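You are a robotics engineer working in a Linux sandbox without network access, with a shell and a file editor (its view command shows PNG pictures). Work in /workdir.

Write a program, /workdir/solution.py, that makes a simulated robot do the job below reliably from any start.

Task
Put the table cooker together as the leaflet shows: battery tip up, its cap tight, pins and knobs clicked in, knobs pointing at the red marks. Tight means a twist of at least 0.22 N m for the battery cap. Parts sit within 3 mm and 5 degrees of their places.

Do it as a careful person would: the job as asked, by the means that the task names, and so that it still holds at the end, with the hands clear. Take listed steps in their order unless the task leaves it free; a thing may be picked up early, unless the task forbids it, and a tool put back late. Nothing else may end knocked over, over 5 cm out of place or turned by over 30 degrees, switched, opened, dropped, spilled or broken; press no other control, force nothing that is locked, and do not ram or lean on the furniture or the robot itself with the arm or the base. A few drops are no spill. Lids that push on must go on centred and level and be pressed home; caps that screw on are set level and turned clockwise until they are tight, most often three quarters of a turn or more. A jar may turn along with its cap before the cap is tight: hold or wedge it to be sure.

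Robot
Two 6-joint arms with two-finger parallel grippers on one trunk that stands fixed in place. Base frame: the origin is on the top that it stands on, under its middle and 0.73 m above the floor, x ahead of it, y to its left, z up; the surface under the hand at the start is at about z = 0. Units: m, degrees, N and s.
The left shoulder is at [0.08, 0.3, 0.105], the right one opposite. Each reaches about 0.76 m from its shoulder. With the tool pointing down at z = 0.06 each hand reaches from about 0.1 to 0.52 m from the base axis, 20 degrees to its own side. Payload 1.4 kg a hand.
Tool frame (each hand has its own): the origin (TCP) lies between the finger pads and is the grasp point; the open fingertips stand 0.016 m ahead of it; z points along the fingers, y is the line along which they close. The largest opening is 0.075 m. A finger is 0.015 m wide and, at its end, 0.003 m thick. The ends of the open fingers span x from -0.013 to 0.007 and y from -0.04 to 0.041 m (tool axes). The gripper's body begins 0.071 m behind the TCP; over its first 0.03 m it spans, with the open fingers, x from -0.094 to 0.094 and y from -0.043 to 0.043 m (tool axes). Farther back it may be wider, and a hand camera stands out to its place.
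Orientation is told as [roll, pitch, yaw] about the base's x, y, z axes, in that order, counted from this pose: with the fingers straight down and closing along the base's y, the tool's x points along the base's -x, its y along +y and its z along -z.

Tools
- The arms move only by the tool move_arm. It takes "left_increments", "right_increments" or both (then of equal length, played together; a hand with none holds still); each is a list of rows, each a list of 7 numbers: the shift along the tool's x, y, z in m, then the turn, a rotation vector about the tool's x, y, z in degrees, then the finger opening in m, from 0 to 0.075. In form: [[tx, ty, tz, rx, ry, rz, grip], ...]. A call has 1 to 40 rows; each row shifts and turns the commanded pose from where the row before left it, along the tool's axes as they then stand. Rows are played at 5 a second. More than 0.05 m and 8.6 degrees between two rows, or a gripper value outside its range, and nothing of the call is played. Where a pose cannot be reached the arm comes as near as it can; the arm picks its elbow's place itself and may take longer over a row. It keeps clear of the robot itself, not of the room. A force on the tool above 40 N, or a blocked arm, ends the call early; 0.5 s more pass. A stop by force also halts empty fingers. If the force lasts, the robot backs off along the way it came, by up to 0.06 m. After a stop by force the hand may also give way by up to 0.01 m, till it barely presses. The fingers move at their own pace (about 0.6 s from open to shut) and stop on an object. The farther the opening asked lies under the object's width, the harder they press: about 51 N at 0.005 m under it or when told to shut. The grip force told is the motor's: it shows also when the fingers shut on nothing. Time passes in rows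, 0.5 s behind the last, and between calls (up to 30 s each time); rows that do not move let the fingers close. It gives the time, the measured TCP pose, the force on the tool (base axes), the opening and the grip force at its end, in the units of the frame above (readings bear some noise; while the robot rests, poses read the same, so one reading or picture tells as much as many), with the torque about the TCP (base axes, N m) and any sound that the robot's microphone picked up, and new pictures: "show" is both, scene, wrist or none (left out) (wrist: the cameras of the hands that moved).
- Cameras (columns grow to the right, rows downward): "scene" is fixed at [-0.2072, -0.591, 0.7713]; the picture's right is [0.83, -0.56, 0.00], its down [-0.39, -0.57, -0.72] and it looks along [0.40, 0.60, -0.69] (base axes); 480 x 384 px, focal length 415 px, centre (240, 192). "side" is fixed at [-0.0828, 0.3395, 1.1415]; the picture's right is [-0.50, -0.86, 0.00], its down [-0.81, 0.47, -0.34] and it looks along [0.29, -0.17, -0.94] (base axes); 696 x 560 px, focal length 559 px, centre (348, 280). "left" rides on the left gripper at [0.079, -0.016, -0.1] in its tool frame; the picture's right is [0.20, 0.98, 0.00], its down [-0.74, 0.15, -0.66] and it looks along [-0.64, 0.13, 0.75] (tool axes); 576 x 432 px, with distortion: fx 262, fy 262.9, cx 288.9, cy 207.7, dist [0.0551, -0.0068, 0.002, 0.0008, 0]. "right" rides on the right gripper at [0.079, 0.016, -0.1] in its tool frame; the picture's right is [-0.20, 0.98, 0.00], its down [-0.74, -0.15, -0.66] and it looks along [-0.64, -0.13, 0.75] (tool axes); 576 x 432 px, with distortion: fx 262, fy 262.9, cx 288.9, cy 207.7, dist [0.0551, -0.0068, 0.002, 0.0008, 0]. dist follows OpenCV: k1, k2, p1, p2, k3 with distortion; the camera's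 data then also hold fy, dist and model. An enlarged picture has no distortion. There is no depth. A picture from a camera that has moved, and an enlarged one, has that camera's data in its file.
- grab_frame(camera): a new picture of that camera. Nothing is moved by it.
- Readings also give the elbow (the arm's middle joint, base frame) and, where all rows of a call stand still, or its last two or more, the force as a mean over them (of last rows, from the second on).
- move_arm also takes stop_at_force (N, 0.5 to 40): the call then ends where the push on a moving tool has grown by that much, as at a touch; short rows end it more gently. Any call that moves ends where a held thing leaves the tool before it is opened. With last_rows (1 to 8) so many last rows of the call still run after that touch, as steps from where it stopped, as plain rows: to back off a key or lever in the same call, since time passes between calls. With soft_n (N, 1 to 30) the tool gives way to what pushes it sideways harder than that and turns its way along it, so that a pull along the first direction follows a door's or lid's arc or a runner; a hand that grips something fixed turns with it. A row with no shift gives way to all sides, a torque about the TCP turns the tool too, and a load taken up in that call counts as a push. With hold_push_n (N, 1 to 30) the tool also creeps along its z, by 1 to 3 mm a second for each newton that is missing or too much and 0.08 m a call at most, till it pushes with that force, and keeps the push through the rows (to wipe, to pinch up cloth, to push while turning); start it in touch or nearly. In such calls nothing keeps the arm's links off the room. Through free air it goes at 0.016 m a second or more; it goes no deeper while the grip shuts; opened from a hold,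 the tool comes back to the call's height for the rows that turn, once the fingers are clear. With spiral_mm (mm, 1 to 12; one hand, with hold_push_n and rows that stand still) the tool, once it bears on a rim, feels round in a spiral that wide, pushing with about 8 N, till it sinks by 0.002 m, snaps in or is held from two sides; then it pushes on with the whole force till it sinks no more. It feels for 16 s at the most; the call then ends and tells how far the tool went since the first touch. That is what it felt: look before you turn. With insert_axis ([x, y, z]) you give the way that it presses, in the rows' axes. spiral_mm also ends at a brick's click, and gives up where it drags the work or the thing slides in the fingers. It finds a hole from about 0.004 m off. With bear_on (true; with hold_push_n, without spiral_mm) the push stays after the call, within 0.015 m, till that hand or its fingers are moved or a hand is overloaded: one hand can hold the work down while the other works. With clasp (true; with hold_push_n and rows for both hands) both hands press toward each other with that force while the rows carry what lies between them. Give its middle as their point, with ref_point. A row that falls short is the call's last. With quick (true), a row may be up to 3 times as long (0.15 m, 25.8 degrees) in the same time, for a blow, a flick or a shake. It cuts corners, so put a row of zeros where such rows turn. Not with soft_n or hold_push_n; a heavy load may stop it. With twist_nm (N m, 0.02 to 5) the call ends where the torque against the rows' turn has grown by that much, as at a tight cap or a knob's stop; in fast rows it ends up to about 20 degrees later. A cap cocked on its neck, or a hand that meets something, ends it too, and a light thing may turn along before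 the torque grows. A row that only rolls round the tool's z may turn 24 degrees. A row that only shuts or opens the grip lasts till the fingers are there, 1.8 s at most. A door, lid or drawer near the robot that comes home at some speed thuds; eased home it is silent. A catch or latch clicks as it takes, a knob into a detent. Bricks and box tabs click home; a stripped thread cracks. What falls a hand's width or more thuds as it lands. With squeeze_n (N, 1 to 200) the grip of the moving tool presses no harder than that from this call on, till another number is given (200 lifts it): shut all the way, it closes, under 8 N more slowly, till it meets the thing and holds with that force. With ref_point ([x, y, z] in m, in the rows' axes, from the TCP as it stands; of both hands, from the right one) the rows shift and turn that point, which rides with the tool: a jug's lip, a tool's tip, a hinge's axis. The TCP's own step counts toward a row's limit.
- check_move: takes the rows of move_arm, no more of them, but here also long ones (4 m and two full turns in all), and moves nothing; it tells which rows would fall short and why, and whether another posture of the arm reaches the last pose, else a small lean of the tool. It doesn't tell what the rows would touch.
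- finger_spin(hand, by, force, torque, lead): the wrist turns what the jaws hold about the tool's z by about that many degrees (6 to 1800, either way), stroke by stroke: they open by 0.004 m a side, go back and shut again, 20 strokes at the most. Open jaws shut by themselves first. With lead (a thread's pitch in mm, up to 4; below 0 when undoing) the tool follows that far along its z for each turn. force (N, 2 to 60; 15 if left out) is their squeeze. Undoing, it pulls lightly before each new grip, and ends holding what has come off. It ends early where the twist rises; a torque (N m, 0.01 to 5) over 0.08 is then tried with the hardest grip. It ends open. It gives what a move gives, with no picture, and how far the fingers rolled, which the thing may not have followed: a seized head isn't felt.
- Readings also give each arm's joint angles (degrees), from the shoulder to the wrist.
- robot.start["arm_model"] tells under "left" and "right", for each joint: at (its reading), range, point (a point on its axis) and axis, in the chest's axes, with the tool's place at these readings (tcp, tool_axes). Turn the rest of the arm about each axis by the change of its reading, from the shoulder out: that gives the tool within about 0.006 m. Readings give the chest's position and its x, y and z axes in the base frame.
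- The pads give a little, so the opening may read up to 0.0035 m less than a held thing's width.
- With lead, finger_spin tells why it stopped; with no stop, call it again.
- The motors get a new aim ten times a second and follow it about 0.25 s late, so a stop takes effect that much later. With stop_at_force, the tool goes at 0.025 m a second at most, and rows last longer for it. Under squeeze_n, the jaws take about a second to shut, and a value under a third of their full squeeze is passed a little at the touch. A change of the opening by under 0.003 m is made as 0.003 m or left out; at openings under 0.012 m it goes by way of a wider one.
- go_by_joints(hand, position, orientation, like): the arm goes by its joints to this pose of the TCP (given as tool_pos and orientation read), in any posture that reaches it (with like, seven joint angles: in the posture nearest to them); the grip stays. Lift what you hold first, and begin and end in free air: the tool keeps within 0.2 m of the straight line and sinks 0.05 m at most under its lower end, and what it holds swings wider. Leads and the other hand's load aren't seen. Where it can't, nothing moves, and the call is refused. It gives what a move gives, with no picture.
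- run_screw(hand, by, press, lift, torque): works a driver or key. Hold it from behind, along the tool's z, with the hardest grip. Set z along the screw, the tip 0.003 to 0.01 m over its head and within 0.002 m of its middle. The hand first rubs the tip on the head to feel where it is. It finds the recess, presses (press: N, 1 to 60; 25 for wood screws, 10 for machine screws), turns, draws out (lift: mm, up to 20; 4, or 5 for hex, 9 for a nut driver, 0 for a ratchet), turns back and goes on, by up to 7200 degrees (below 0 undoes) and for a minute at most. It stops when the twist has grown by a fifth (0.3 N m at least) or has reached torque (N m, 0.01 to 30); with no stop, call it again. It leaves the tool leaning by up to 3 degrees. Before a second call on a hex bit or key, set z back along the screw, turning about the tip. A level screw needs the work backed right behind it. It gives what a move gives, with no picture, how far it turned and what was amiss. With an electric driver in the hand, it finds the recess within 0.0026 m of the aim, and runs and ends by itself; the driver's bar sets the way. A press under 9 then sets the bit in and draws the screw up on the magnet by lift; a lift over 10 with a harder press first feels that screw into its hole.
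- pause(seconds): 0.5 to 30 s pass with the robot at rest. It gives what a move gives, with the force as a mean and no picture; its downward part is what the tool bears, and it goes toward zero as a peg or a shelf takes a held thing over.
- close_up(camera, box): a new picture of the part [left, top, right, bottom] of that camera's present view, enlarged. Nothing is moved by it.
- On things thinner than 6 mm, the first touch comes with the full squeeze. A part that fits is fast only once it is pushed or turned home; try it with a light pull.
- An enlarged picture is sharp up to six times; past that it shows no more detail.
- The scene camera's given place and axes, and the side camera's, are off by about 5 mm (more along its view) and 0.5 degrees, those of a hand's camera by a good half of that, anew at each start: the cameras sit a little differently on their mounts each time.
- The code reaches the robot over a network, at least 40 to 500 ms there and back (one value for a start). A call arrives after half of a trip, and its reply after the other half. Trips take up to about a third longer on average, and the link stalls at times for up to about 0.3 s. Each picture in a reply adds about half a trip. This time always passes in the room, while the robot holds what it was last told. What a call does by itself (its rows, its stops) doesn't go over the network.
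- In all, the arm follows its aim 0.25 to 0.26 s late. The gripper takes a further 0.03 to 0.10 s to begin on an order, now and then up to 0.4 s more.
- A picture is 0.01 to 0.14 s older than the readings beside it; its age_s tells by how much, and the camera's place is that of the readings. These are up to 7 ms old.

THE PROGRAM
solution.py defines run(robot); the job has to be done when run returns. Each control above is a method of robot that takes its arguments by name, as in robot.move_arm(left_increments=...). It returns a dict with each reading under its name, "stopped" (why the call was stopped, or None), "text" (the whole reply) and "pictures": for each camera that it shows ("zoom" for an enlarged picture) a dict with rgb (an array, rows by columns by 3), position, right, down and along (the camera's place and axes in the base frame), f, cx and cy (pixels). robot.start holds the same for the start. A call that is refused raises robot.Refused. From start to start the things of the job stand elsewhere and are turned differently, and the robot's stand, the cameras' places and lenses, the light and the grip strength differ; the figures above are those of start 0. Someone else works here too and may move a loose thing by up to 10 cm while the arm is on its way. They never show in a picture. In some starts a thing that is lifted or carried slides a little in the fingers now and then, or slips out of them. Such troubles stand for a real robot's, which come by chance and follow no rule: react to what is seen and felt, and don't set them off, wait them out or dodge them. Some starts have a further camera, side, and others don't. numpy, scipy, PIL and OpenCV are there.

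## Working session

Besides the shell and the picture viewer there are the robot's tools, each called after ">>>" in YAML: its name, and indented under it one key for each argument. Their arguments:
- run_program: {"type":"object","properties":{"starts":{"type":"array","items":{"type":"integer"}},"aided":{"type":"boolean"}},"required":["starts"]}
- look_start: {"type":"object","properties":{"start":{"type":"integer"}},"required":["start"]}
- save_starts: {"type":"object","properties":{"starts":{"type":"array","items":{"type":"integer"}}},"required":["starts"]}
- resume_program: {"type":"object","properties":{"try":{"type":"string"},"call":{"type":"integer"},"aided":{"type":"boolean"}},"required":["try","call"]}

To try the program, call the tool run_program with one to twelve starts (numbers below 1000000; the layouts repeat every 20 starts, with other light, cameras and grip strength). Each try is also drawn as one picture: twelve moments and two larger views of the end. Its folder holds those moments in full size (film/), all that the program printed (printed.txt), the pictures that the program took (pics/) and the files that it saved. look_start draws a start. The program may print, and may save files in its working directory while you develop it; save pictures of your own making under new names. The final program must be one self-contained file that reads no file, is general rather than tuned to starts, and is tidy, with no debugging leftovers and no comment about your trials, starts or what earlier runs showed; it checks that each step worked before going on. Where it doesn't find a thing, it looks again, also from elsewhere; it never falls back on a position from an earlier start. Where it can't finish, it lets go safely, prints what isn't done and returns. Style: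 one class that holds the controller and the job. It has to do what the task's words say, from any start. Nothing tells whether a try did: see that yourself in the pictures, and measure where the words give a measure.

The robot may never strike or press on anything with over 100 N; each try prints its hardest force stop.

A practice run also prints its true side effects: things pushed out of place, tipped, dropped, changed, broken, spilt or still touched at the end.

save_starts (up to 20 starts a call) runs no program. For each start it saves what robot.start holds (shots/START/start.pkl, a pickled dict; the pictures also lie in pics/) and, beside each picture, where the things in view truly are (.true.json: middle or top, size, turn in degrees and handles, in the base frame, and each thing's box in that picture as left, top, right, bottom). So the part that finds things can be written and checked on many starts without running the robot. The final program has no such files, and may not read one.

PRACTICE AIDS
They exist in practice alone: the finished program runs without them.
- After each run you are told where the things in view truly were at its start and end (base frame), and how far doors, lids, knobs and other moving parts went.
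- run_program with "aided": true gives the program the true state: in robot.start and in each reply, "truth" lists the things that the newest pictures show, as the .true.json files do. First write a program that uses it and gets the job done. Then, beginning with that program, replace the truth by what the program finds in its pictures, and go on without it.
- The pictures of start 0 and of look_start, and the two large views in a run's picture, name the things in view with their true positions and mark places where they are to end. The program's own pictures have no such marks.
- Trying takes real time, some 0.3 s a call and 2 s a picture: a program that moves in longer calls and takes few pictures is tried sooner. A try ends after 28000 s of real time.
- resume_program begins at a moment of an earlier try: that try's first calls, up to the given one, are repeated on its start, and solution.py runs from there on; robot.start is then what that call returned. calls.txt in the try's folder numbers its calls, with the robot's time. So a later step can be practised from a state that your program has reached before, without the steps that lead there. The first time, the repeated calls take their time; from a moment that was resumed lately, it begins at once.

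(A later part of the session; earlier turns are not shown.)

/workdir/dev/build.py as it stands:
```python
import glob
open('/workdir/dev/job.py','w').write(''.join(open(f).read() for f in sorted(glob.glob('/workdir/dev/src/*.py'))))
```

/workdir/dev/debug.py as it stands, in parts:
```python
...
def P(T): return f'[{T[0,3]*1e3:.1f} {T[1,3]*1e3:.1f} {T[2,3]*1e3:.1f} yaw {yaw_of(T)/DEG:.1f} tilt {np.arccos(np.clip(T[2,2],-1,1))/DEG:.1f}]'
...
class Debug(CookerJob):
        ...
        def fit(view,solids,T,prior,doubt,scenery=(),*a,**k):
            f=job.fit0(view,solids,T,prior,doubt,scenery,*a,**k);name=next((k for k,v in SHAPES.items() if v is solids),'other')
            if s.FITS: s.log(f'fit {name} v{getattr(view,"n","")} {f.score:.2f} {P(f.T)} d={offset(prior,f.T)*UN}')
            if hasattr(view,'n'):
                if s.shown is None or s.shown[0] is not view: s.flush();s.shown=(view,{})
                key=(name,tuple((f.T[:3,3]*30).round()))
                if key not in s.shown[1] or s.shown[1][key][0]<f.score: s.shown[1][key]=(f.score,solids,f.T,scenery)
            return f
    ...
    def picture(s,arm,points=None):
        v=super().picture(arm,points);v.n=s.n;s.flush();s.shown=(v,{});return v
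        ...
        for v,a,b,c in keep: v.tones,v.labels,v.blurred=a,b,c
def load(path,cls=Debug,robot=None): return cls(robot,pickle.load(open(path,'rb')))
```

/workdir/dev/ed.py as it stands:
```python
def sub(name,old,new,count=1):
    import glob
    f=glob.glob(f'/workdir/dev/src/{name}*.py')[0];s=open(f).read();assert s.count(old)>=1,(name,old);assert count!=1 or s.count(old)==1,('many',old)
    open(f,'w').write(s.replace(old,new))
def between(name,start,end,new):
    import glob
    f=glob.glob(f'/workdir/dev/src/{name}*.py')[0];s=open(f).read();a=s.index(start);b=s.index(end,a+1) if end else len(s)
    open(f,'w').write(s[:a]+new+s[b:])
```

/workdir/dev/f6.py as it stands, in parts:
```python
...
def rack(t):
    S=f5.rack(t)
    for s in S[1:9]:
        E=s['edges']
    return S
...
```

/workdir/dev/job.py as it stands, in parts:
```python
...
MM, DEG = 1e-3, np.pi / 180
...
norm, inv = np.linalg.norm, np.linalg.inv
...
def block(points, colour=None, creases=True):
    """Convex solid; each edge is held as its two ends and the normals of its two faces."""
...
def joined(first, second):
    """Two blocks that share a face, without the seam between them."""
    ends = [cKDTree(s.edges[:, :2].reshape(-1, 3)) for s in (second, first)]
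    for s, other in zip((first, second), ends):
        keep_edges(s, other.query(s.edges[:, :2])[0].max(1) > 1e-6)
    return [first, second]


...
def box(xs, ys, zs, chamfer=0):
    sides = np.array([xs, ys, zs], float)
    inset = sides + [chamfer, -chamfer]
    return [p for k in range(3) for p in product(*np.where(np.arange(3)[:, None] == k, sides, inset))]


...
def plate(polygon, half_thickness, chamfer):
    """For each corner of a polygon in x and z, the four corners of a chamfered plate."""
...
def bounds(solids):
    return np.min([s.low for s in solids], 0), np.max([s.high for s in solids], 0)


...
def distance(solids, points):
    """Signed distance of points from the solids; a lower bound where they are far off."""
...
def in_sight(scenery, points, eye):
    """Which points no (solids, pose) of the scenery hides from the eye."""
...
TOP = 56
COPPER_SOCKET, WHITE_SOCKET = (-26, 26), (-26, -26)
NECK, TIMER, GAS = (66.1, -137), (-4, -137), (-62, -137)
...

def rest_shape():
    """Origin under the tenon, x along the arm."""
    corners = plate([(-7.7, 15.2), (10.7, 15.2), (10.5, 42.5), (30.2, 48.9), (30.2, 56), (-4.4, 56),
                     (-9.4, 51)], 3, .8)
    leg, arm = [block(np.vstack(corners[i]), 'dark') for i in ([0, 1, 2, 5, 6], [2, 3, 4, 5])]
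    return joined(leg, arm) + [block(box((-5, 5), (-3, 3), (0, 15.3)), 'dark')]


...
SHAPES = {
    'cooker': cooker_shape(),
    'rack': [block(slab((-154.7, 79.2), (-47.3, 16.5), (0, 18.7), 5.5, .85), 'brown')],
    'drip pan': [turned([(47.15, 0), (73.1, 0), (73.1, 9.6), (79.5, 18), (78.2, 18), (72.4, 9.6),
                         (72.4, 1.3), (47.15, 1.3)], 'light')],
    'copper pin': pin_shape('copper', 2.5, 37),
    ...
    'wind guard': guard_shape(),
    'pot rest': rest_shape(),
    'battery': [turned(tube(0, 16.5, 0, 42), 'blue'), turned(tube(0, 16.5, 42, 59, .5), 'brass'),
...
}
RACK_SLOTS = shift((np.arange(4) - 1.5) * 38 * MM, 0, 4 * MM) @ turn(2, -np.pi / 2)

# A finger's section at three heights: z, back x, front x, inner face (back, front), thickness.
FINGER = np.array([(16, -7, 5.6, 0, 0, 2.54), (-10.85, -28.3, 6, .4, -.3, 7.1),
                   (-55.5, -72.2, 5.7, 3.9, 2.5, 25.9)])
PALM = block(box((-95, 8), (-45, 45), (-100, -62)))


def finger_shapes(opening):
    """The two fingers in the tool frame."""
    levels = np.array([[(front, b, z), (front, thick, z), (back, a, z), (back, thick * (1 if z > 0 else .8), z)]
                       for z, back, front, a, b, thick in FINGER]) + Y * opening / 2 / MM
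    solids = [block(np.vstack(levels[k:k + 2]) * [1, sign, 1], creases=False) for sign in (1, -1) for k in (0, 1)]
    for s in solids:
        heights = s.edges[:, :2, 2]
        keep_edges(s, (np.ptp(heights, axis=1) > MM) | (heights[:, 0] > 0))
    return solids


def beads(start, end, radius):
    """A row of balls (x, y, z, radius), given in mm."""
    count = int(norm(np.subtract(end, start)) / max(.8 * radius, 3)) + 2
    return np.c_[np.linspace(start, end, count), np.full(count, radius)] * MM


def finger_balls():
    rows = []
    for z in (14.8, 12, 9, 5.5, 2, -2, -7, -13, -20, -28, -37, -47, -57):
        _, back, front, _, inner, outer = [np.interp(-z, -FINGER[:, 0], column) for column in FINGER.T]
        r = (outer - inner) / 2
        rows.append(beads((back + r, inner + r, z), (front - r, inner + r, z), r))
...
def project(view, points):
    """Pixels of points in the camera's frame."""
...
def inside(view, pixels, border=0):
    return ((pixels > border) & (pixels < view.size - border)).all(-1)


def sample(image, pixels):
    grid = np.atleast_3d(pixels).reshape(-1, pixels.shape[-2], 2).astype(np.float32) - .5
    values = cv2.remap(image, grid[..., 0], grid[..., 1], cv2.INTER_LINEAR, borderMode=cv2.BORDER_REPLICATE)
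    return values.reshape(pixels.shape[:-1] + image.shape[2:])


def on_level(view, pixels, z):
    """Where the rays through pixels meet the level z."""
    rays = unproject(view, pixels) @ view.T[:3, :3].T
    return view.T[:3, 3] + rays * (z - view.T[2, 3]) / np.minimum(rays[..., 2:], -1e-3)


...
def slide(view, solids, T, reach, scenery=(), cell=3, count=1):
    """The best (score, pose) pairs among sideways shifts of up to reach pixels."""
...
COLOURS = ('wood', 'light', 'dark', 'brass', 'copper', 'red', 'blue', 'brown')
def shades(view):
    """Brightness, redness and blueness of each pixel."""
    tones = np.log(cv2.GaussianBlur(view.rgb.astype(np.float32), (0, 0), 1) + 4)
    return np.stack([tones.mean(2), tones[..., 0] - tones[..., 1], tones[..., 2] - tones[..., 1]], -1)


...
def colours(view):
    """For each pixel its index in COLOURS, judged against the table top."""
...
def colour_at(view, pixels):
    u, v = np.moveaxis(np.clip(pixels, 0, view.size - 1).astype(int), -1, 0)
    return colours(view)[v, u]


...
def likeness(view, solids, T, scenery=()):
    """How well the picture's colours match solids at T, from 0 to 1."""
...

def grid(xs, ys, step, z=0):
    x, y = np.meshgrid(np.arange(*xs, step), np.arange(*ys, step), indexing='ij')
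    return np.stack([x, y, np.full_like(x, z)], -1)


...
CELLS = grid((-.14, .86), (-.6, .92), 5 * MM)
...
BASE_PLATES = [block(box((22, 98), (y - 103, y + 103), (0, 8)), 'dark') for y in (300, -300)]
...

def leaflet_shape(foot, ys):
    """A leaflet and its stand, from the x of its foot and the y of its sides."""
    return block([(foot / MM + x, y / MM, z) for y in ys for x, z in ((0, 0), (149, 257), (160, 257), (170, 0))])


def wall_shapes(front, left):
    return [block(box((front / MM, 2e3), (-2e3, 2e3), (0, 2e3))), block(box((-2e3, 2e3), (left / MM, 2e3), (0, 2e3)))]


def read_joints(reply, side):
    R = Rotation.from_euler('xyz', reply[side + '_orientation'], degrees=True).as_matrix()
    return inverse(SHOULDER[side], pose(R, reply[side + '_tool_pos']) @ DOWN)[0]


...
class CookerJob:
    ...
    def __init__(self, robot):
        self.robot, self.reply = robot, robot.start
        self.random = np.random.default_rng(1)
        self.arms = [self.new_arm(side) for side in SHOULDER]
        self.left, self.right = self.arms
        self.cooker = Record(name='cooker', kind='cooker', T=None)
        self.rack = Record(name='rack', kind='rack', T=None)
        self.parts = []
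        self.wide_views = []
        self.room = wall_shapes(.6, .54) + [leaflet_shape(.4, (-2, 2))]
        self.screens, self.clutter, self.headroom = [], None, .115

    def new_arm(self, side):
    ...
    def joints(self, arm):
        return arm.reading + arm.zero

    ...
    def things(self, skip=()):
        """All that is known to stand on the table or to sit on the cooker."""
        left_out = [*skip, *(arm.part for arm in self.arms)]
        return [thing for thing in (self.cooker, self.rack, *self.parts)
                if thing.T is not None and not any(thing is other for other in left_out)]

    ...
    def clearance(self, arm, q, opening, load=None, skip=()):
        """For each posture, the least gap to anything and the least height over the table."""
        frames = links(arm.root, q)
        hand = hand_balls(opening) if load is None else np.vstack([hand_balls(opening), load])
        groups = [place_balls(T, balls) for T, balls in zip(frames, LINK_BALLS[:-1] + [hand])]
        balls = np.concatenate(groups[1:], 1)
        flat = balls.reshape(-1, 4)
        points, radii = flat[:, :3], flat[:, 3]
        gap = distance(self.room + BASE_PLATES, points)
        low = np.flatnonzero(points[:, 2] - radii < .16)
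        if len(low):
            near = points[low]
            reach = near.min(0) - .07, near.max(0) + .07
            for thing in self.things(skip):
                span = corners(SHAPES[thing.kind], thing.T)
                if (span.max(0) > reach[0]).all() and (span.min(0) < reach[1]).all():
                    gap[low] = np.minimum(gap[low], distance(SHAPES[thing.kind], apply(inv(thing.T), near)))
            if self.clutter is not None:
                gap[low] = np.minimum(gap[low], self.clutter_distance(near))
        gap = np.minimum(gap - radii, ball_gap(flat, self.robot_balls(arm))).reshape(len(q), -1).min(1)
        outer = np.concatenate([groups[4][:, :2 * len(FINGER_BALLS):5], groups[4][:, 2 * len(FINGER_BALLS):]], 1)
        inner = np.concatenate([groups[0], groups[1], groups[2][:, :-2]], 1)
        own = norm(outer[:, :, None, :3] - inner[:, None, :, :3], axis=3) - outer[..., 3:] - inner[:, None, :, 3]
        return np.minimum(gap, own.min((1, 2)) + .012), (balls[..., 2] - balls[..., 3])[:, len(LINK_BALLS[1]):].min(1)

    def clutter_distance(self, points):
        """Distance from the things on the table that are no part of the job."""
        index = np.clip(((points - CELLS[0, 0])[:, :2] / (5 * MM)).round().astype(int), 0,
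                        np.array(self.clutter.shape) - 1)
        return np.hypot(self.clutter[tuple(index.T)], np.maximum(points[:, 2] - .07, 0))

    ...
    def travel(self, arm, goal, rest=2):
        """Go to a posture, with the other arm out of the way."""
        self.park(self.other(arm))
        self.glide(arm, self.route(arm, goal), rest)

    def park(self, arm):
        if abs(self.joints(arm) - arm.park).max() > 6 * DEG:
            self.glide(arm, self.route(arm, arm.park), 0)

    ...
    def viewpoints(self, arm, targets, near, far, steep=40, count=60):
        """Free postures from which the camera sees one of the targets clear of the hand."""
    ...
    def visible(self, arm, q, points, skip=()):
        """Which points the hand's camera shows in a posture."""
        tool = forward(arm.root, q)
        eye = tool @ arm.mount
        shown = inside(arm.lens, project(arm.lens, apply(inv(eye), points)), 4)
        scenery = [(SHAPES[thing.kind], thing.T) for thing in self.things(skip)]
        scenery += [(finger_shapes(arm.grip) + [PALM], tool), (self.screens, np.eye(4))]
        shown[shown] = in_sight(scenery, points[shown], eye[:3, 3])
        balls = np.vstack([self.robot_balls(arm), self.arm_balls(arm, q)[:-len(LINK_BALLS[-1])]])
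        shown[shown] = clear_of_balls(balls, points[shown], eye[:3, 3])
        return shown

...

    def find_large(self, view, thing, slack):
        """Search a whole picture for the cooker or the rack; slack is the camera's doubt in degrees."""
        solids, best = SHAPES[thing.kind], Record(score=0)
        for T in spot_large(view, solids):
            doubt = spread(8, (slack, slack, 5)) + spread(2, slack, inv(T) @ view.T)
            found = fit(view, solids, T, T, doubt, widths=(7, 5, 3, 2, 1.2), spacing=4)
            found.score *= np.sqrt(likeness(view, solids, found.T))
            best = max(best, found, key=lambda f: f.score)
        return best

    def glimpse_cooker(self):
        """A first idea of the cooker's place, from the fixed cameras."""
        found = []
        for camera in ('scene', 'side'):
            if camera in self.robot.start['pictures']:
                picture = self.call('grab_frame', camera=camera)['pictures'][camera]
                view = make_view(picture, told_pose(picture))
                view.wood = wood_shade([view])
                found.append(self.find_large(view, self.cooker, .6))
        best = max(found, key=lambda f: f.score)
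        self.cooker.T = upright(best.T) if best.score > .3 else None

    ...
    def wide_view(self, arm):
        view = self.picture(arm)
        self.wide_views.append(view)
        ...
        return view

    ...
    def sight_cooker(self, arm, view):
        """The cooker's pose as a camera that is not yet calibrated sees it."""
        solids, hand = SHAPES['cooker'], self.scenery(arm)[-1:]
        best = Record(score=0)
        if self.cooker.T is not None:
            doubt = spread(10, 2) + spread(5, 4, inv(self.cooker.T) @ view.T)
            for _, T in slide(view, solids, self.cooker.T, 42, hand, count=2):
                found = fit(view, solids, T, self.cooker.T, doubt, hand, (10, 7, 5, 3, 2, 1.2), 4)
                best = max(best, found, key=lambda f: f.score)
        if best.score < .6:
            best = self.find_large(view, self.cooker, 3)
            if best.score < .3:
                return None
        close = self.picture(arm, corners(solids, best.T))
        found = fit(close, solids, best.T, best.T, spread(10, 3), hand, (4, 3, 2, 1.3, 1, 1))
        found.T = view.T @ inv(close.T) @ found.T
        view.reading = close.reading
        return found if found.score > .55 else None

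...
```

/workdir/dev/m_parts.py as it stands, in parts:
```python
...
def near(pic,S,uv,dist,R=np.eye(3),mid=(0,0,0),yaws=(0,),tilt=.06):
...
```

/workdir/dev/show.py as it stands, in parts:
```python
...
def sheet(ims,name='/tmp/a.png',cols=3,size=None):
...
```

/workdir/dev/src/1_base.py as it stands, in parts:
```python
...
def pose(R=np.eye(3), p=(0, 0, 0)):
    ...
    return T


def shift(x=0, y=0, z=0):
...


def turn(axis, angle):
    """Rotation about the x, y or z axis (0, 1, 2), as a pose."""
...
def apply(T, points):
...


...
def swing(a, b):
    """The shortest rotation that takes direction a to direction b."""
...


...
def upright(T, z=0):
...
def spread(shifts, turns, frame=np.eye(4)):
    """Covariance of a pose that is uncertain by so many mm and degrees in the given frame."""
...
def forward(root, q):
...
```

View /tmp/a.png

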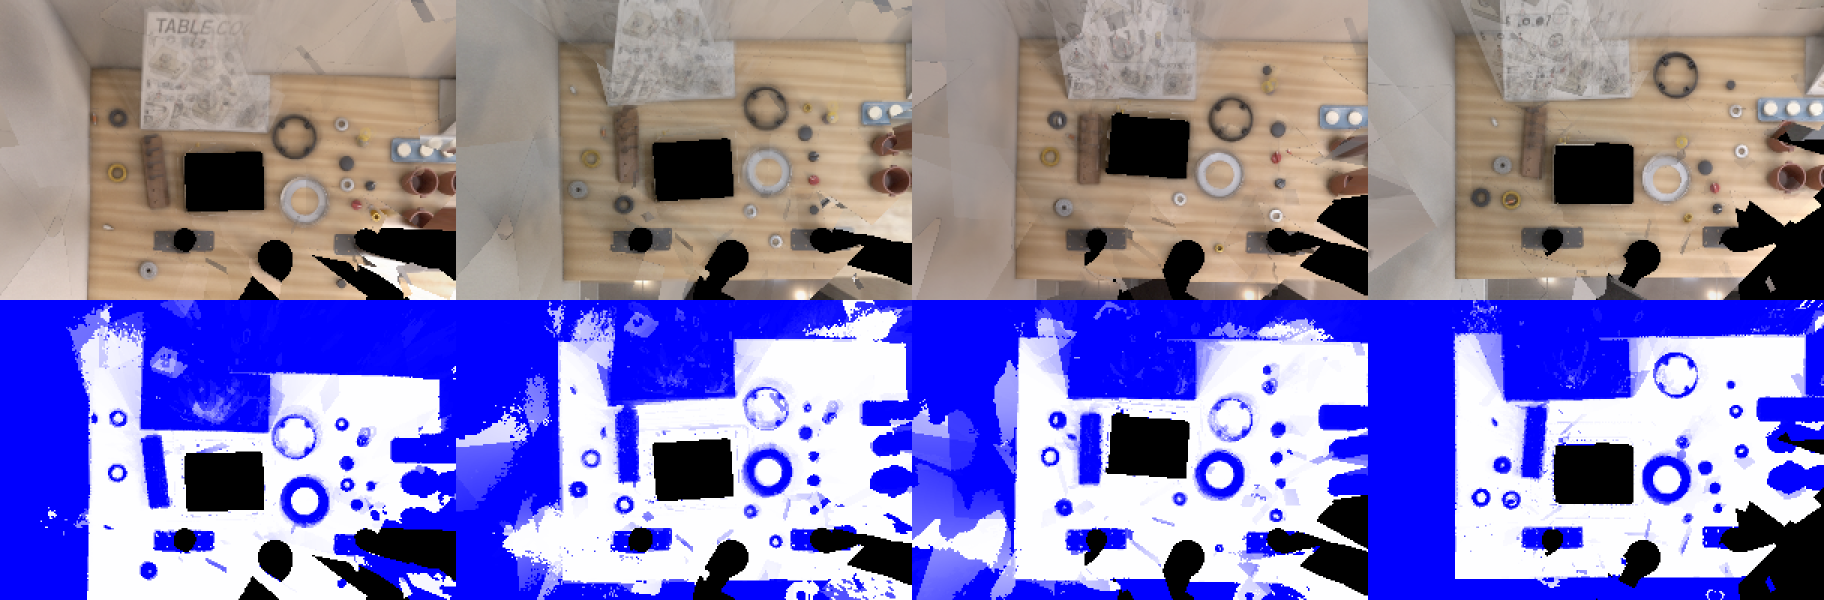

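View /tmp/b.png

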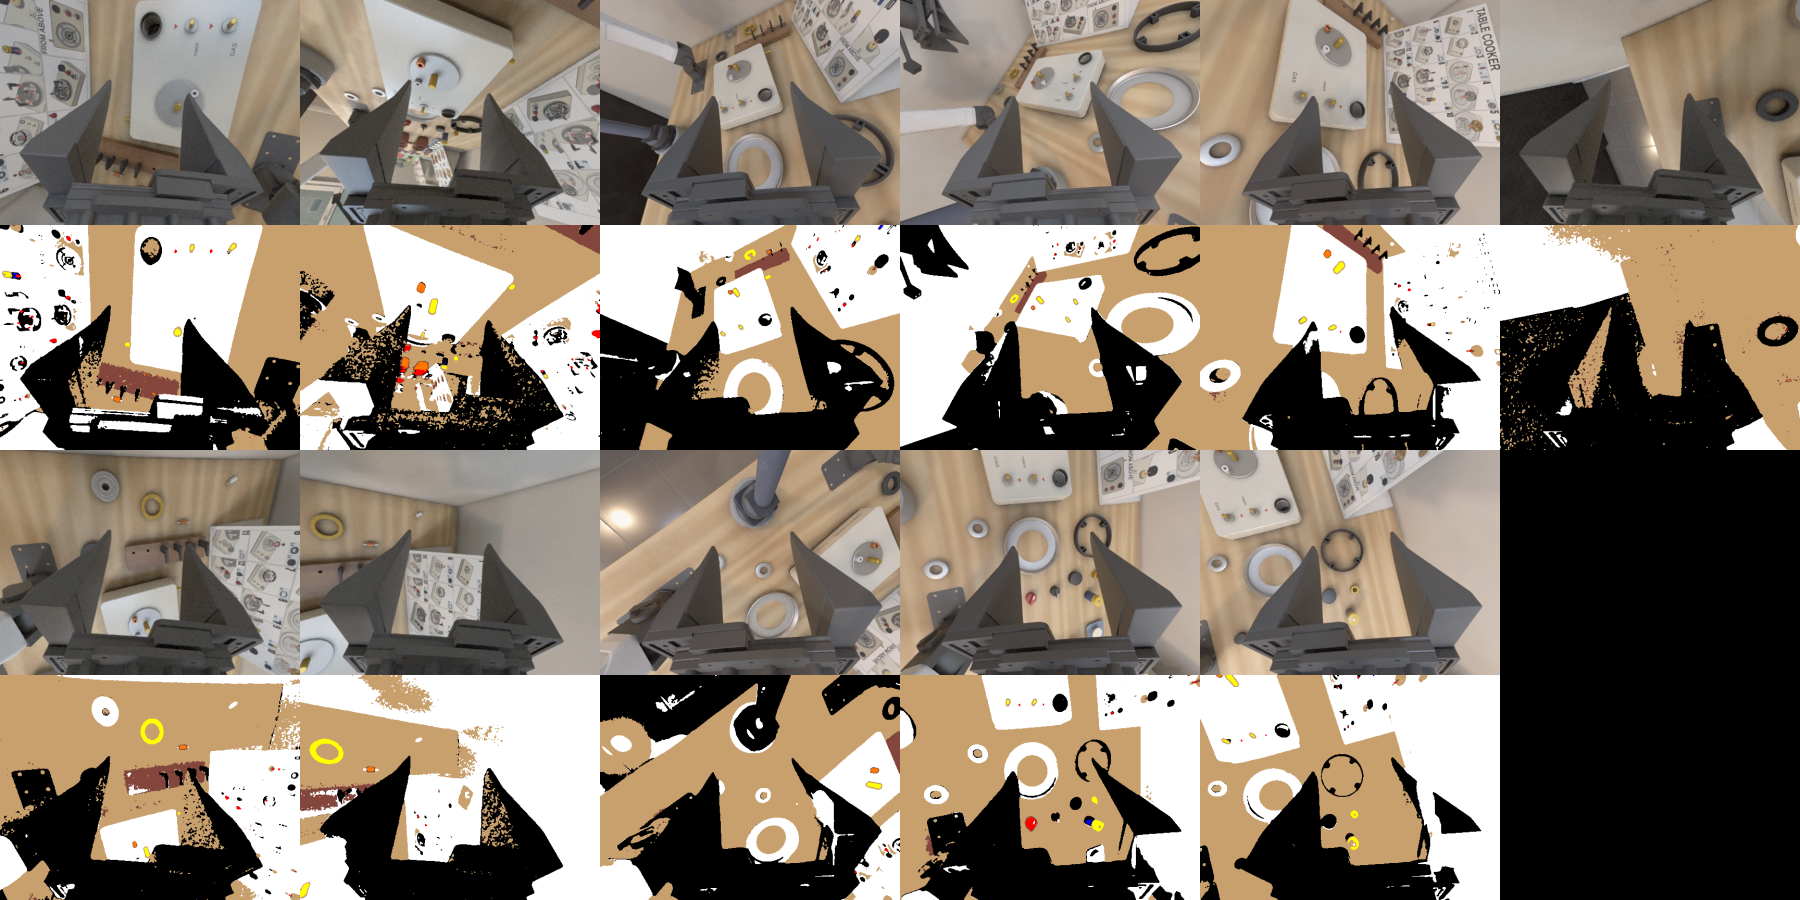

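```bash
cd /workdir/dev; cat > /tmp/e.py <<'EOF'
import sys;sys.path.insert(0,'/workdir/dev')
from ed import *
sub('3','''def rest_shape():
    """Origin under the tenon, x along the arm."""
    corners = plate([(-7.7, 15.2), (10.7, 15.2), (10.5, 42.5), (30.2, 48.9), (30.2, 56), (-4.4, 56),
                     (-9.4, 51)], 3, .8)
    leg, arm = [block(np.vstack(corners[i]), 'dark') for i in ([0, 1, 2, 5, 6], [2, 3, 4, 5])]
    return joined(leg, arm) + [block(box((-5, 5), (-3, 3), (0, 15.3)), 'dark')]
''','''def rest_shape(T=np.eye(4)):
    """Origin under the tenon, x along the arm."""
    side = plate([(-7.7, 15.2), (10.7, 15.2), (10.5, 42.5), (30.2, 48.9), (30.2, 56), (-4.4, 56), (-9.4, 51)], 3, .8)
    pieces = np.vstack(side[[0, 1, 2, 5, 6]]), np.vstack(side[2:6]), np.array(box((-5, 5), (-3, 3), (0, 15.3)))
    leg, arm, tenon = [block(apply(T, points * MM) / MM, 'dark') for points in pieces]
    return joined(leg, arm) + [tenon]
''')
sub('3',"""RACK_SLOTS = shift((np.arange(4) - 1.5) * 38 * MM, 0, 4 * MM) @ turn(2, -np.pi / 2)
""","""RACK_SLOTS = shift((np.arange(4) - 1.5) * 38 * MM, 0, 4 * MM) @ turn(2, -np.pi / 2)
FULL_RACK = SHAPES['rack'] + [solid for T in RACK_SLOTS for solid in rest_shape(T)]

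# The leaflet's steps: each part with its seat on the cooker (x, y, z in mm, and its turn in degrees).
STEPS = [('drip pan', 0, 0, TOP, 0), ('copper pin', *COPPER_SOCKET, 62, 0), ('white pin', *WHITE_SOCKET, 62, 0),
         ('burner head', 0, 0, 61, 0), ('flame ring', 0, 0, 77, 0), ('crown', 0, 0, 77, 0),
         ('ring cover', 0, 0, 83, 0), ('crown cover', 0, 0, 92, 0), ('wind guard', 0, 0, 57.3, 45),
         *[('pot rest', -58.9 * np.cos(a * DEG), -58.9 * np.sin(a * DEG), 64.1, a) for a in (-135, 135, -45, 45)],
         ('battery', *NECK, 10, 0), ('cap', *NECK, TOP + 1, 0), ('collar', *TIMER, TOP, 0), ('collar', *GAS, TOP, 0),
         ('black knob', *GAS, 64.5, 0), ('red knob', *TIMER, 64.5, 0)]
PINS, KNOBS = ('copper pin', 'white pin'), ('black knob', 'red knob')


def symmetries(kind, step):
    \"\"\"Turns about its axis that leave a part as it is.\"\"\"
    step = 360 if kind in (*KNOBS, 'pot rest') else 90 if kind == 'wind guard' else step
    return turn(2, np.arange(0, 360, step) * DEG)


def lying_poses(kind):
    \"\"\"The ways in which a loose part lies on the table.\"\"\"
    if kind in PINS:
        return shift(z=5.5 * MM) @ turn(2, np.arange(0, 360, 20) * DEG) @ turn(1, np.pi / 2)
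    return turn(2, np.arange(0, 360 if kind in KNOBS else 90 if kind == 'wind guard' else 1, 15) * DEG)


def middle_of(kind):
    return np.mean(bounds(SHAPES[kind]), 0)

""")
between('6',"def leaflet_shape","def read_joints",'''WALLS = [block(box((0, 2e3), (-3e3, 1e3), (0, 2e3))), block(box((-2e3, 1e3), (0, 2e3), (0, 2e3)))]
TABLE_DEPTH = .8


def leaflet_shape(foot, ys):
    """A leaflet and its stand, from the x of its foot and the y of its sides."""
    return block([(foot / MM + x, y / MM, z) for y in ys for x, z in ((0, 0), (149, 257), (160, 257), (170, 0))])


def find_corner(blue, seen):
    """The corner between the front and the left wall, from where the table's hue ends."""
    steps = [(np.roll(blue, -1, k) - np.roll(blue, 1, k)) * np.roll(seen, -1, k) * np.roll(seen, 1, k) for k in (0, 1)]
    places, found = np.arange(.55, .9, MM), []
    for R in turn(2, np.arange(-6, 6, .25) * DEG):
        along = np.moveaxis(CELLS @ R[:3, :3], -1, 0)
        lines = [cv2.GaussianBlur(np.histogram(a, places, weights=np.tanh(step / .08))[0], (1, 0), 1, sigmaY=3).ravel()
                 for a, step in zip(along, steps)]
        found.append((np.max(lines, 1), R @ shift(*places[np.argmax(lines, 1)])))
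    strengths, corner = max(found, key=lambda f: f[0].sum())
    return corner if strengths.min() > 3 else None


def find_leaflets(wood, corner):
    """What leans before the front wall and hides the table there."""
    cells = grid((-.3, -.02), (-1.4, -.02), 5 * MM)
    hidden = on_chart(wood, apply(corner, cells.reshape(-1, 3))).reshape(cells.shape[:2]) < .3
    deep = hidden[-30:].mean(0) > .85
    ahead = np.cumsum(hidden[:, deep].mean(1) - .6) if deep.any() else [0]
    foot = np.argmin(ahead)
    blocked = deep & (hidden[foot + 2:foot + 6].mean(0) > .6)
    runs = np.flatnonzero(np.diff(np.r_[0, blocked, 0])).reshape(-1, 2) * 5 * MM + cells[0, 0, 1]
    return [leaflet_shape(cells[foot, 0, 0], run + [-6 * MM, 3 * MM]) for run in runs if np.ptp(run) > .05]


def on_chart(values, points):
    """The values of the cells under the points."""
    index = ((points - CELLS[0, 0])[:, :2] / (5 * MM)).round().astype(int)
    return values[tuple(np.clip(index, 0, np.array(values.shape) - 1).T)]


''')
sub('6','''        self.parts = []
        self.wide_views = []
        self.room = wall_shapes(.6, .54) + [leaflet_shape(.4, (-2, 2))]
        self.screens, self.clutter, self.headroom = [], None, .115
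''','''        self.parts = [Record(name=kind, kind=kind, seat=shift(x * MM, y * MM, z * MM) @ turn(2, angle * DEG),
                             T=None, done=False) for kind, x, y, z, angle in STEPS]
        self.wide_views = []
        self.room = Record(solids=WALLS + [leaflet_shape(-.2, (-2, 0))], T=shift(.6, .54), known=False)
        self.chart, self.clutter, self.headroom = np.zeros(CELLS.shape), None, .115
''')
sub('6',"gap = distance(self.room + BASE_PLATES, points)","gap = np.minimum(distance(self.room.solids, apply(inv(self.room.T), points)), distance(BASE_PLATES, points))")
sub('6',"self.clutter_distance(near))","np.hypot(on_chart(self.clutter, near), np.maximum(near[:, 2] - .07, 0)))")
between('6',"    def clutter_distance","    def load","")
sub('7',"""        scenery += [(finger_shapes(arm.grip) + [PALM], tool), (self.screens, np.eye(4))]
""","""        scenery += [(finger_shapes(arm.grip) + [PALM], tool), (BASE_PLATES, np.eye(4))]
        if self.room.known:
            scenery.append((self.room.solids, self.room.T @ shift(.005, .01)))
""")
sub('7','''def find_large(self, view, thing, slack):
        """Search a whole picture for the cooker or the rack; slack is the camera's doubt in degrees."""
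        solids, best = SHAPES[thing.kind], Record(score=0)''','''def find_large(self, view, solids, slack):
        """Search a whole picture for the cooker or the rack; slack is the camera's doubt in degrees."""
        best = Record(score=0)''')
sub('7',"self.find_large(view, self.cooker, .6)","self.find_large(view, SHAPES['cooker'], .6)")
sub('7',"self.find_large(view, self.cooker, 3)","self.find_large(view, solids, 3)")
EOF
python /tmp/e.py; cat > src/8_search.py <<'EOF'
    # ------------------------------------------------------------ finding the things

    def open_table(self, view):
        """Mask of the pixels in which nothing that is known hides the table."""
        pixels = grid((1.5, view.size[0]), (1.5, view.size[1]), 3)[..., :2]
        points = on_level(view, pixels, 3 * MM).reshape(-1, 3)
        free = apply(inv(self.room.T), points)[:, 0] > -TABLE_DEPTH
        free[free] = self.visible(view.arm, view.reading + view.arm.zero, points[free])
        free = cv2.erode(free.reshape(pixels.shape[:2]).T.astype(np.uint8), np.ones((3, 3)))
        return cv2.resize(free, view.size, interpolation=cv2.INTER_NEAREST)

    def add_to_chart(self, view):
        """Enter a wide view in the chart of the table; tells how sharply it shows each cell, and which are wood."""
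        rays = CELLS - view.T[:3, 3]
        pixels = project(view, rays @ view.T[:3, :3])
        shown = inside(view, pixels, 4) & (sample(self.open_table(view), pixels) > 0)
        sharpness = shown * -rays[..., 2] / norm(rays, axis=2) ** 3 * .3 ** 2
        wood, blue = colour_at(view, pixels) == 0, sample(shades(view)[..., 2], pixels) - view.wood[2]
        self.chart += sharpness[..., None] ** 2 * np.stack([np.ones_like(blue), wood, blue], -1)
        return sharpness, wood

    def redraw_chart(self):
        """Chart all wide views anew; tells which cells are still worth a look."""
        self.chart[:], interest = 0, 1
        for view in self.wide_views:
            view.T = forward(view.arm.root, view.reading + view.arm.zero) @ view.arm.mount
            sharpness, wood = self.add_to_chart(view)
            interest = interest * np.exp(-3 * sharpness * cv2.erode(wood.astype(np.uint8), np.ones((3, 3))))
        return interest

    def measure_room(self):
        weight = self.chart[..., 0] + 1e-9
        corner = find_corner(self.chart[..., 2] / weight, weight > 1e-4)
        if corner is not None:
            self.room = Record(solids=WALLS + find_leaflets(self.chart[..., 1] / weight, corner), T=corner, known=True)

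    def measure_clutter(self):
        """For each cell, the distance to what stands on the table and is no part of the job."""
        self.redraw_chart()
        self.measure_room()
        weight, wood, _ = np.moveaxis(self.chart, -1, 0)
        strange, cells = (weight > .01) & (wood < .15 * weight), CELLS.reshape(-1, 3)
        for solids, T in [(self.room.solids, self.room.T)] + [(SHAPES[t.kind], t.T) for t in self.things()]:
            strange &= (distance(solids, apply(inv(T), cells)) > .022).reshape(strange.shape)
        strange = cv2.morphologyEx(strange.astype(np.uint8), cv2.MORPH_OPEN, np.ones((4, 4)))
        self.clutter = (cv2.distanceTransform(1 - strange, cv2.DIST_L2, 5) - 1) * 5 * MM

    def missing(self):
        return [part for part in self.parts if part.T is None]

    def survey(self):
        """Find the walls, the rack, all parts and what else stands about."""
        interest = self.redraw_chart()
        self.measure_room()
        self.search(interest + .02, self.parts)
        self.measure_clutter()
        self.wide_views, self.headroom = [], .075

    def search(self, interest, wanted):
        """Go from view to view, the most promising first, until the wanted parts are found."""
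        arm = self.right if self.joints(self.right)[1] != self.right.park[1] else self.left
        for _ in range(36):
            if self.room.known and all(part.T is not None for part in wanted):
                return
            x, y, _ = np.moveaxis(CELLS @ self.room.T[:3, :3] - self.room.T[:3, 3] @ self.room.T[:3, :3], -1, 0)
            worth = interest * (CELLS[..., 1] > -.5)
            worth *= (x < 0) & (y < 0) & (x > -TABLE_DEPTH) if self.room.known else 1
            arm, q = self.best_view(worth, arm)
            self.travel(arm, q, 4)
            view = self.wide_view(arm)
            sharpness, wood = self.add_to_chart(view)
            if self.clutter is None:
                self.measure_room()
            self.name_blobs(view)
            interest = interest * np.exp(-np.where(wood, 3, 1.2) * np.minimum(sharpness, 1))

    def best_view(self, worth, busy):
        """The arm and posture that show the most of the cells that are worth a look."""
        cells = CELLS.reshape(-1, 3)
        cells = cells[self.random.choice(len(cells), 1500, p=worth.ravel() / worth.sum())] + 2 * MM * Z
        cells = cells[in_sight([(SHAPES[t.kind], t.T) for t in self.things()] + [(BASE_PLATES, np.eye(4))]
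                               + [(self.room.solids, self.room.T)] * self.room.known, cells, 9 * Z)][:250]
        options = []
        for arm in self.arms:
            for q, eye in zip(*self.viewpoints(arm, cells, .2, .45, 45, 25)):
                rays = cells - eye[:3, 3]
                gain = self.visible(arm, q, cells) @ np.minimum(-rays[:, 2] ** 3 / norm(rays, axis=1) ** 5 * .1, 1)
                options.append((gain * (1 if arm is busy else .6), arm, q))
        return max(options, key=lambda option: option[0])[1:]

    def name_blobs(self, view):
        """Take a closer look at each unknown patch of colour that may be a missing part."""
        labels, tried = np.where(self.open_table(view), colours(view), 0), []
        if self.rack.T is None and (labels == COLOURS.index('brown')).sum() > 500:
            self.find_rack(view)
        for group in (['brass', 'blue'], ['copper', 'red'], ['dark'], ['light'], ['light', 'dark']):
            for centre, span in blobs(view, np.isin(labels, [COLOURS.index(c) for c in group])):
                kinds = [kind for kind, (colour, size) in LOOKS.items() if colour in group and .4 < span / size < 1.6]
                if (any(part.kind in kinds for part in self.missing())
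                        and all(norm(centre - place) > reach or not set(kinds) <= set(old) for place, reach, old in tried)):
                    close = self.picture(view.arm, centre + (.6 * span + .015) * np.vstack([np.eye(3), -np.eye(3)]))
                    kind, T = self.identify(close, centre, kinds)
                    tried.append((centre, .3 * span + 5 * MM, LOOKS if kind else kinds))
                    self.note(kind, T)

    def note(self, kind, T):
        """Enter a find, unless it is a part that is already known."""
        if kind and not any(part.kind == kind and norm((part.T - T)[:3, 3]) < .02 for part in self.things()):
            for part in [part for part in self.missing() if part.kind == kind][:1]:
                part.T = T

    def find_rack(self, view):
        found = self.find_large(view, FULL_RACK, .5)
        if found.score > .3:
            close = self.picture(view.arm, corners(FULL_RACK, found.T))
            found = fit(close, FULL_RACK, found.T, upright(found.T), spread((9, 9, 2), (.7, .7, 4)),
                        self.scenery(view.arm), (5, 3, 2, 1.3, 1))
            if found.score > .6:
                self.rack.T = upright(found.T)
                for T in self.rack.T @ RACK_SLOTS:
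                    self.note('pot rest', T)

    def identify(self, view, centre, kinds):
        """Which of the kinds of part lies at the centre, and how."""
        scenery, best, answer = self.scenery(view.arm), 0, (None, None)
        pixel = project(view, apply(inv(view.T), centre))
        for kind in kinds:
            solids, guesses = SHAPES[kind], []
            reach = (.15 * LOOKS[kind][1] + 8 * MM) * view.f[0] / norm(centre - view.T[:3, 3])
            for T in lying_poses(kind):
                middle = apply(T, middle_of(kind))
                guesses += slide(view, solids, pose(p=on_level(view, pixel, middle[2]) - middle) @ T, reach, scenery)
            for _, T in sorted(guesses, key=lambda guess: -guess[0])[:4]:
                found = self.fit_loose(view, kind, T, scenery)
                merit = found.score * np.sqrt(likeness(view, solids, found.T, scenery))
                if merit > max(best, .5):
                    best, answer = merit, (kind, laid_down(kind, found.T))
        return answer

    def fit_loose(self, view, kind, T, scenery):
        """Fit a part that lies on the table near T."""
        prior = laid_down(kind, T)
        frame = inv(prior) @ pose(p=apply(prior, middle_of(kind)))
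        doubt = spread((10, 10, 2), (.7, .7, 15), frame)
        if kind in PINS:
            doubt = doubt + spread(1, (5, 5, 0), pose(p=middle_of(kind)))
        return fit(view, SHAPES[kind], T, prior, doubt, scenery, (7, 5, 3, 2, 1.5, 1.3))

EOF
cat > /tmp/e.py <<'EOF'
import sys;sys.path.insert(0,'/workdir/dev')
from ed import *
sub('3','''    return np.mean(bounds(SHAPES[kind]), 0)

''','''    return np.mean(bounds(SHAPES[kind]), 0)


def laid_down(kind, T):
    """A measured pose, set right by the table that the part lies on."""
    if kind not in PINS:
        return upright(T)
    if abs(T[2, 2]) < .14:
        middle = apply(T, middle_of(kind))
        T = pose(p=middle) @ swing(T[:3, 2], T[:3, 2] * [1, 1, 0]) @ pose(p=-middle) @ T
        T[2, 3] = 5.5 * MM
    return T


# The main colour and the greatest width of each kind of loose part.
LOOKS = {kind: (SHAPES[kind][1 if kind in PINS else 0].colour, np.ptp(bounds(SHAPES[kind]), axis=0).max())
         for kind, *_ in STEPS if kind != 'pot rest'}
''')
sub('5','''def grid(xs''','''def blobs(view, mask):
    """Middle and width, on the table, of each patch of the mask."""
    mask = cv2.morphologyEx(mask.astype(np.uint8), cv2.MORPH_OPEN, np.ones((2, 2)))
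    found = []
    for contour in cv2.findContours(cv2.dilate(mask, np.ones((3, 3))), cv2.RETR_CCOMP, cv2.CHAIN_APPROX_NONE)[0]:
        if -cv2.contourArea(contour, True) > 35:
            points = on_level(view, contour[:, 0] + .5, 8 * MM)
            (x, y), radius = cv2.minEnclosingCircle((points[:, :2] / MM).astype(np.float32))
            if norm(points[0] - view.T[:3, 3]) < min(.6, 2 * view.T[2, 3]):
                found.append((np.array([x, y, 8]) * MM, 2 * radius * MM))
    return sorted(found, key=lambda blob: -blob[1])


def grid(xs''')
sub('8',"arm = self.right if self.joints(self.right)[1] != self.right.park[1] else self.left","arm = self.left if self.parked(self.right) else self.right")
sub('6','''    def park(self, arm):
        if abs(self.joints(arm) - arm.park).max() > 6 * DEG:
''','''    def parked(self, arm):
        return abs(self.joints(arm) - arm.park).max() < 6 * DEG

    def park(self, arm):
        if not self.parked(arm):
''')
EOF
python /tmp/e.py; python build.py; cat > /tmp/t.py <<'EOF'
import sys,os,glob,json;sys.path.insert(0,'/workdir/dev');os.chdir('/tmp')
from debug import *
from show import sheet
ims=[]
def chart_image(j):
    w=j.chart[...,0]+1e-9;im=np.stack([j.chart[...,1]/w*255,j.chart[...,1]/w*255,255*(w>1e-6)],-1);C=CELLS.reshape(-1,3)+.004*Z
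    for S,T,c in [(j.room.solids,j.room.T,(255,0,0))]+[(SHAPES[t.kind],t.T,(0,200,0)) for t in j.things()]:
        m=(distance(S,apply(inv(T),C))<.002).reshape(w.shape);im[m]=.4*im[m]+.6*np.array(c)
    if j.clutter is not None: im[j.clutter<0]=(255,0,255)
    return cv2.resize(im[::-1,::-1].astype(np.uint8),None,fx=1.5,fy=1.5,interpolation=0)
for s in (0,3,5,19):
    j=load(f'/tmp/ck_v{s}.pkl');V=j.wide_views
    for a in j.arms: a.reading=a.park-a.zero
    j.parts=[Record(name=k,kind=k,T=None) for k,*_ in STEPS];j.chart=np.zeros(CELLS.shape)
    for n in (12,99):
        j.room=Record(solids=WALLS + [leaflet_shape(-.2, (-2, 0))], T=shift(.6, .54), known=False);j.wide_views=V[:n];t=time.time()
        j.redraw_chart();t1=time.time();j.measure_room();print(s,n,P(j.room.T),[(x.low[:2]*1e3,x.high[1]*1e3) for x in j.room.solids[2:]],t1-t,time.time()-t1);ims.append(chart_image(j))
    j.measure_clutter();print(P(j.room.T),[(x.low[:2]*1e3,x.high[1]*1e3) for x in j.room.solids[2:]]);ims.append(chart_image(j))
    print([(f.score,P(f.T)) for v in V[12:] if (colours(v)*j.open_table(v)==7).sum()>500 for f in [j.find_large(v,FULL_RACK,.5)] if f.score])
    print([(c.round(2)[:2].tolist(),round(w,3)) for c,w in blobs(V[14],(colours(V[14])==1)&(j.open_table(V[14])>0))])
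sheet(ims[::3]+ims[1::3]+ims[2::3],'/tmp/a.png',4)
EOF
python /tmp/t.py
```

```text
0 12 [615.3 603.7 0.0 yaw -0.5 tilt 0.0] [(array([ -300., -1406.]), np.float64(-1177.0)), (array([-300., -571.]), np.float64(-456.99999999999983)), (array([-300., -336.]), np.float64(-271.9999999999999)), (array([-300., -236.]), np.float64(-156.99999999999991))] 1.2863216400146484 0.17187714576721191
0 99 [628.2 608.8 0.0 yaw -1.5 tilt 0.0] [(array([ -200., -1406.]), np.float64(-1172.0)), (array([-200., -591.]), np.float64(-451.99999999999983)), (array([-200., -341.]), np.float64(-161.9999999999998))] 2.409383535385132 0.1573803424835205
[612.7 608.4 0.0 yaw -1.0 tilt 0.0] [(array([ -190., -1406.]), np.float64(-1147.0)), (array([-190., -591.]), np.float64(-431.99999999999994)), (array([-190., -341.]), np.float64(-141.9999999999998))]
[(np.float64(0.20062760257338158), '[207.2 379.5 -3.2 yaw -94.7 tilt 0.4]'), (np.float64(0.6530402104528543), '[318.9 420.1 -1.0 yaw 6.5 tilt 0.8]'), (np.float64(0.7282114196257715), '[313.9 419.0 -1.5 yaw 6.7 tilt 1.3]'), (np.float64(0.5591272322910888), '[357.3 429.1 3.6 yaw 7.0 tilt 0.7]'), (np.float64(0.17693472023164045), '[264.9 490.7 -14.7 yaw 90.0 tilt 0.3]'), (np.float64(0.055286729425301266), '[273.8 -230.8 -27.6 yaw 22.1 tilt 0.5]'), (np.float64(0.15128795104481782), '[509.4 287.2 -6.1 yaw 44.1 tilt 0.4]')]
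[([0.59, 0.2], 0.036), ([0.27, 0.38], 0.031), ([0.11, 0.55], 0.026)]
3 12 [719.8 565.8 0.0 yaw 1.2 tilt 0.0] [(array([-200., -476.]), np.float64(-376.9999999999999)), (array([-200., -336.]), np.float64(-136.9999999999999))] 1.1673879623413086 0.15414047241210938
3 99 [712.1 570.2 0.0 yaw 0.5 tilt 0.0] [(array([ -195., -1406.]), np.float64(-1152.0000000000002)), (array([-195., -581.]), np.float64(-166.99999999999991))] 2.1398048400878906 0.1923990249633789
[700.6 569.2 0.0 yaw 0.8 tilt 0.0] [(array([ -190., -1406.]), np.float64(-1132.0)), (array([-190., -581.]), np.float64(-146.99999999999991))]
[(np.float64(0.23244536812617692), '[55.2 224.0 -3.8 yaw -77.5 tilt 0.4]'), (np.float64(0.6283035968382669), '[404.6 362.7 -5.3 yaw 1.5 tilt 0.2]'), (np.float64(0.45991111801444845), '[402.3 369.5 -8.3 yaw 2.8 tilt 0.4]'), (np.float64(0.26236243805002996), '[326.5 345.5 -5.4 yaw -179.4 tilt 0.4]'), (np.float64(0.17750972332234358), '[494.7 382.3 10.2 yaw 8.0 tilt 0.1]'), (np.float64(0.17396899789983022), '[196.9 326.5 10.7 yaw 174.2 tilt 0.4]'), (np.float64(0.11977515611327565), '[90.1 -227.9 28.0 yaw -79.6 tilt 0.4]'), (np.float64(0.20565272808587542), '[473.3 152.9 2.9 yaw 49.0 tilt 1.0]')]
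[([0.53, 0.57], 0.339), ([0.51, 0.34], 0.131), ([0.23, 0.51], 0.061), ([0.28, 0.32], 0.057), ([0.28, 0.57], 0.039), ([0.56, 0.52], 0.03), ([0.17, 0.21], 0.019), ([0.26, 0.36], 0.015)]
5 12 [712.0 559.0 0.0 yaw 0.0 tilt 0.0] [(array([-180., -536.]), np.float64(-141.9999999999998))] 1.2999820709228516 0.18375349044799805
5 99 [729.4 561.5 0.0 yaw -0.8 tilt 0.0] [(array([-200., -591.]), np.float64(-161.9999999999998))] 2.3294126987457275 0.1464993953704834
[722.4 558.6 0.0 yaw -0.8 tilt 0.0] [(array([-190., -591.]), np.float64(-136.9999999999999))]
[(np.float64(0.40415586857618313), '[321.1 323.4 19.3 yaw 179.0 tilt 0.7]'), (np.float64(0.46667825310736993), '[389.4 330.1 -5.7 yaw -7.3 tilt 0.4]'), (np.float64(0.5988772310161461), '[397.6 337.3 -4.8 yaw -1.1 tilt 0.4]'), (np.float64(0.1317838526274587), '[-40.8 435.4 17.2 yaw -150.6 tilt 0.4]'), (np.float64(0.7600417231006508), '[398.5 338.5 -2.0 yaw -1.3 tilt 0.1]'), (np.float64(0.19476441939850425), '[393.8 336.0 -2.9 yaw 1.9 tilt 0.6]'), (np.float64(0.1327183788713798), '[253.8 323.6 -3.9 yaw 79.9 tilt 0.2]'), (np.float64(0.11769625251787638), '[29.3 -204.2 -8.2 yaw -30.6 tilt 0.3]'), (np.float64(0.3871886463144168), '[405.4 362.9 7.9 yaw -3.9 tilt 0.2]'), (np.float64(0.08103733365658915), '[463.0 -171.6 12.0 yaw 133.3 tilt 0.8]')]
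[([0.16, 0.41], 0.059)]
19 12 [727.0 615.0 0.0 yaw 0.0 tilt 0.0] [(array([ -205., -1406.]), np.float64(-1162.0)), (array([-205., -576.]), np.float64(-381.9999999999998)), (array([-205., -386.]), np.float64(-136.9999999999999))] 1.1799440383911133 0.1462717056274414
19 99 [735.0 625.0 0.0 yaw 0.0 tilt 0.0] [(array([ -215., -1406.]), np.float64(-1167.0)), (array([-215., -581.]), np.float64(-376.9999999999999)), (array([-215., -381.]), np.float64(-156.99999999999991))] 2.169175863265991 0.13588452339172363
[723.3 623.2 0.0 yaw 0.2 tilt 0.0] [(array([ -205., -1406.]), np.float64(-1147.0)), (array([-205., -581.]), np.float64(-131.99999999999977))]
[(np.float64(0.7449891554639521), '[421.0 374.1 -0.0 yaw -4.9 tilt 0.5]'), (np.float64(0.7496540164541489), '[420.3 379.9 0.9 yaw -4.3 tilt 0.2]'), (np.float64(0.7709897959437582), '[419.5 376.4 0.5 yaw -4.9 tilt 0.4]'), (np.float64(0.5247494539359329), '[382.1 382.4 4.6 yaw -4.7 tilt 0.1]'), (np.float64(0.11382675942512464), '[49.5 -219.9 0.7 yaw 2.7 tilt 0.5]')]
[([0.31, 0.47], 0.062), ([0.45, 0.49], 0.035), ([-0.02, 0.14], 0.018), ([0.3, 0.34], 0.018), ([0.28, 0.34], 0.016), ([0.19, 0.43], 0.01), ([0.18, 0.45], 0.009)]
```

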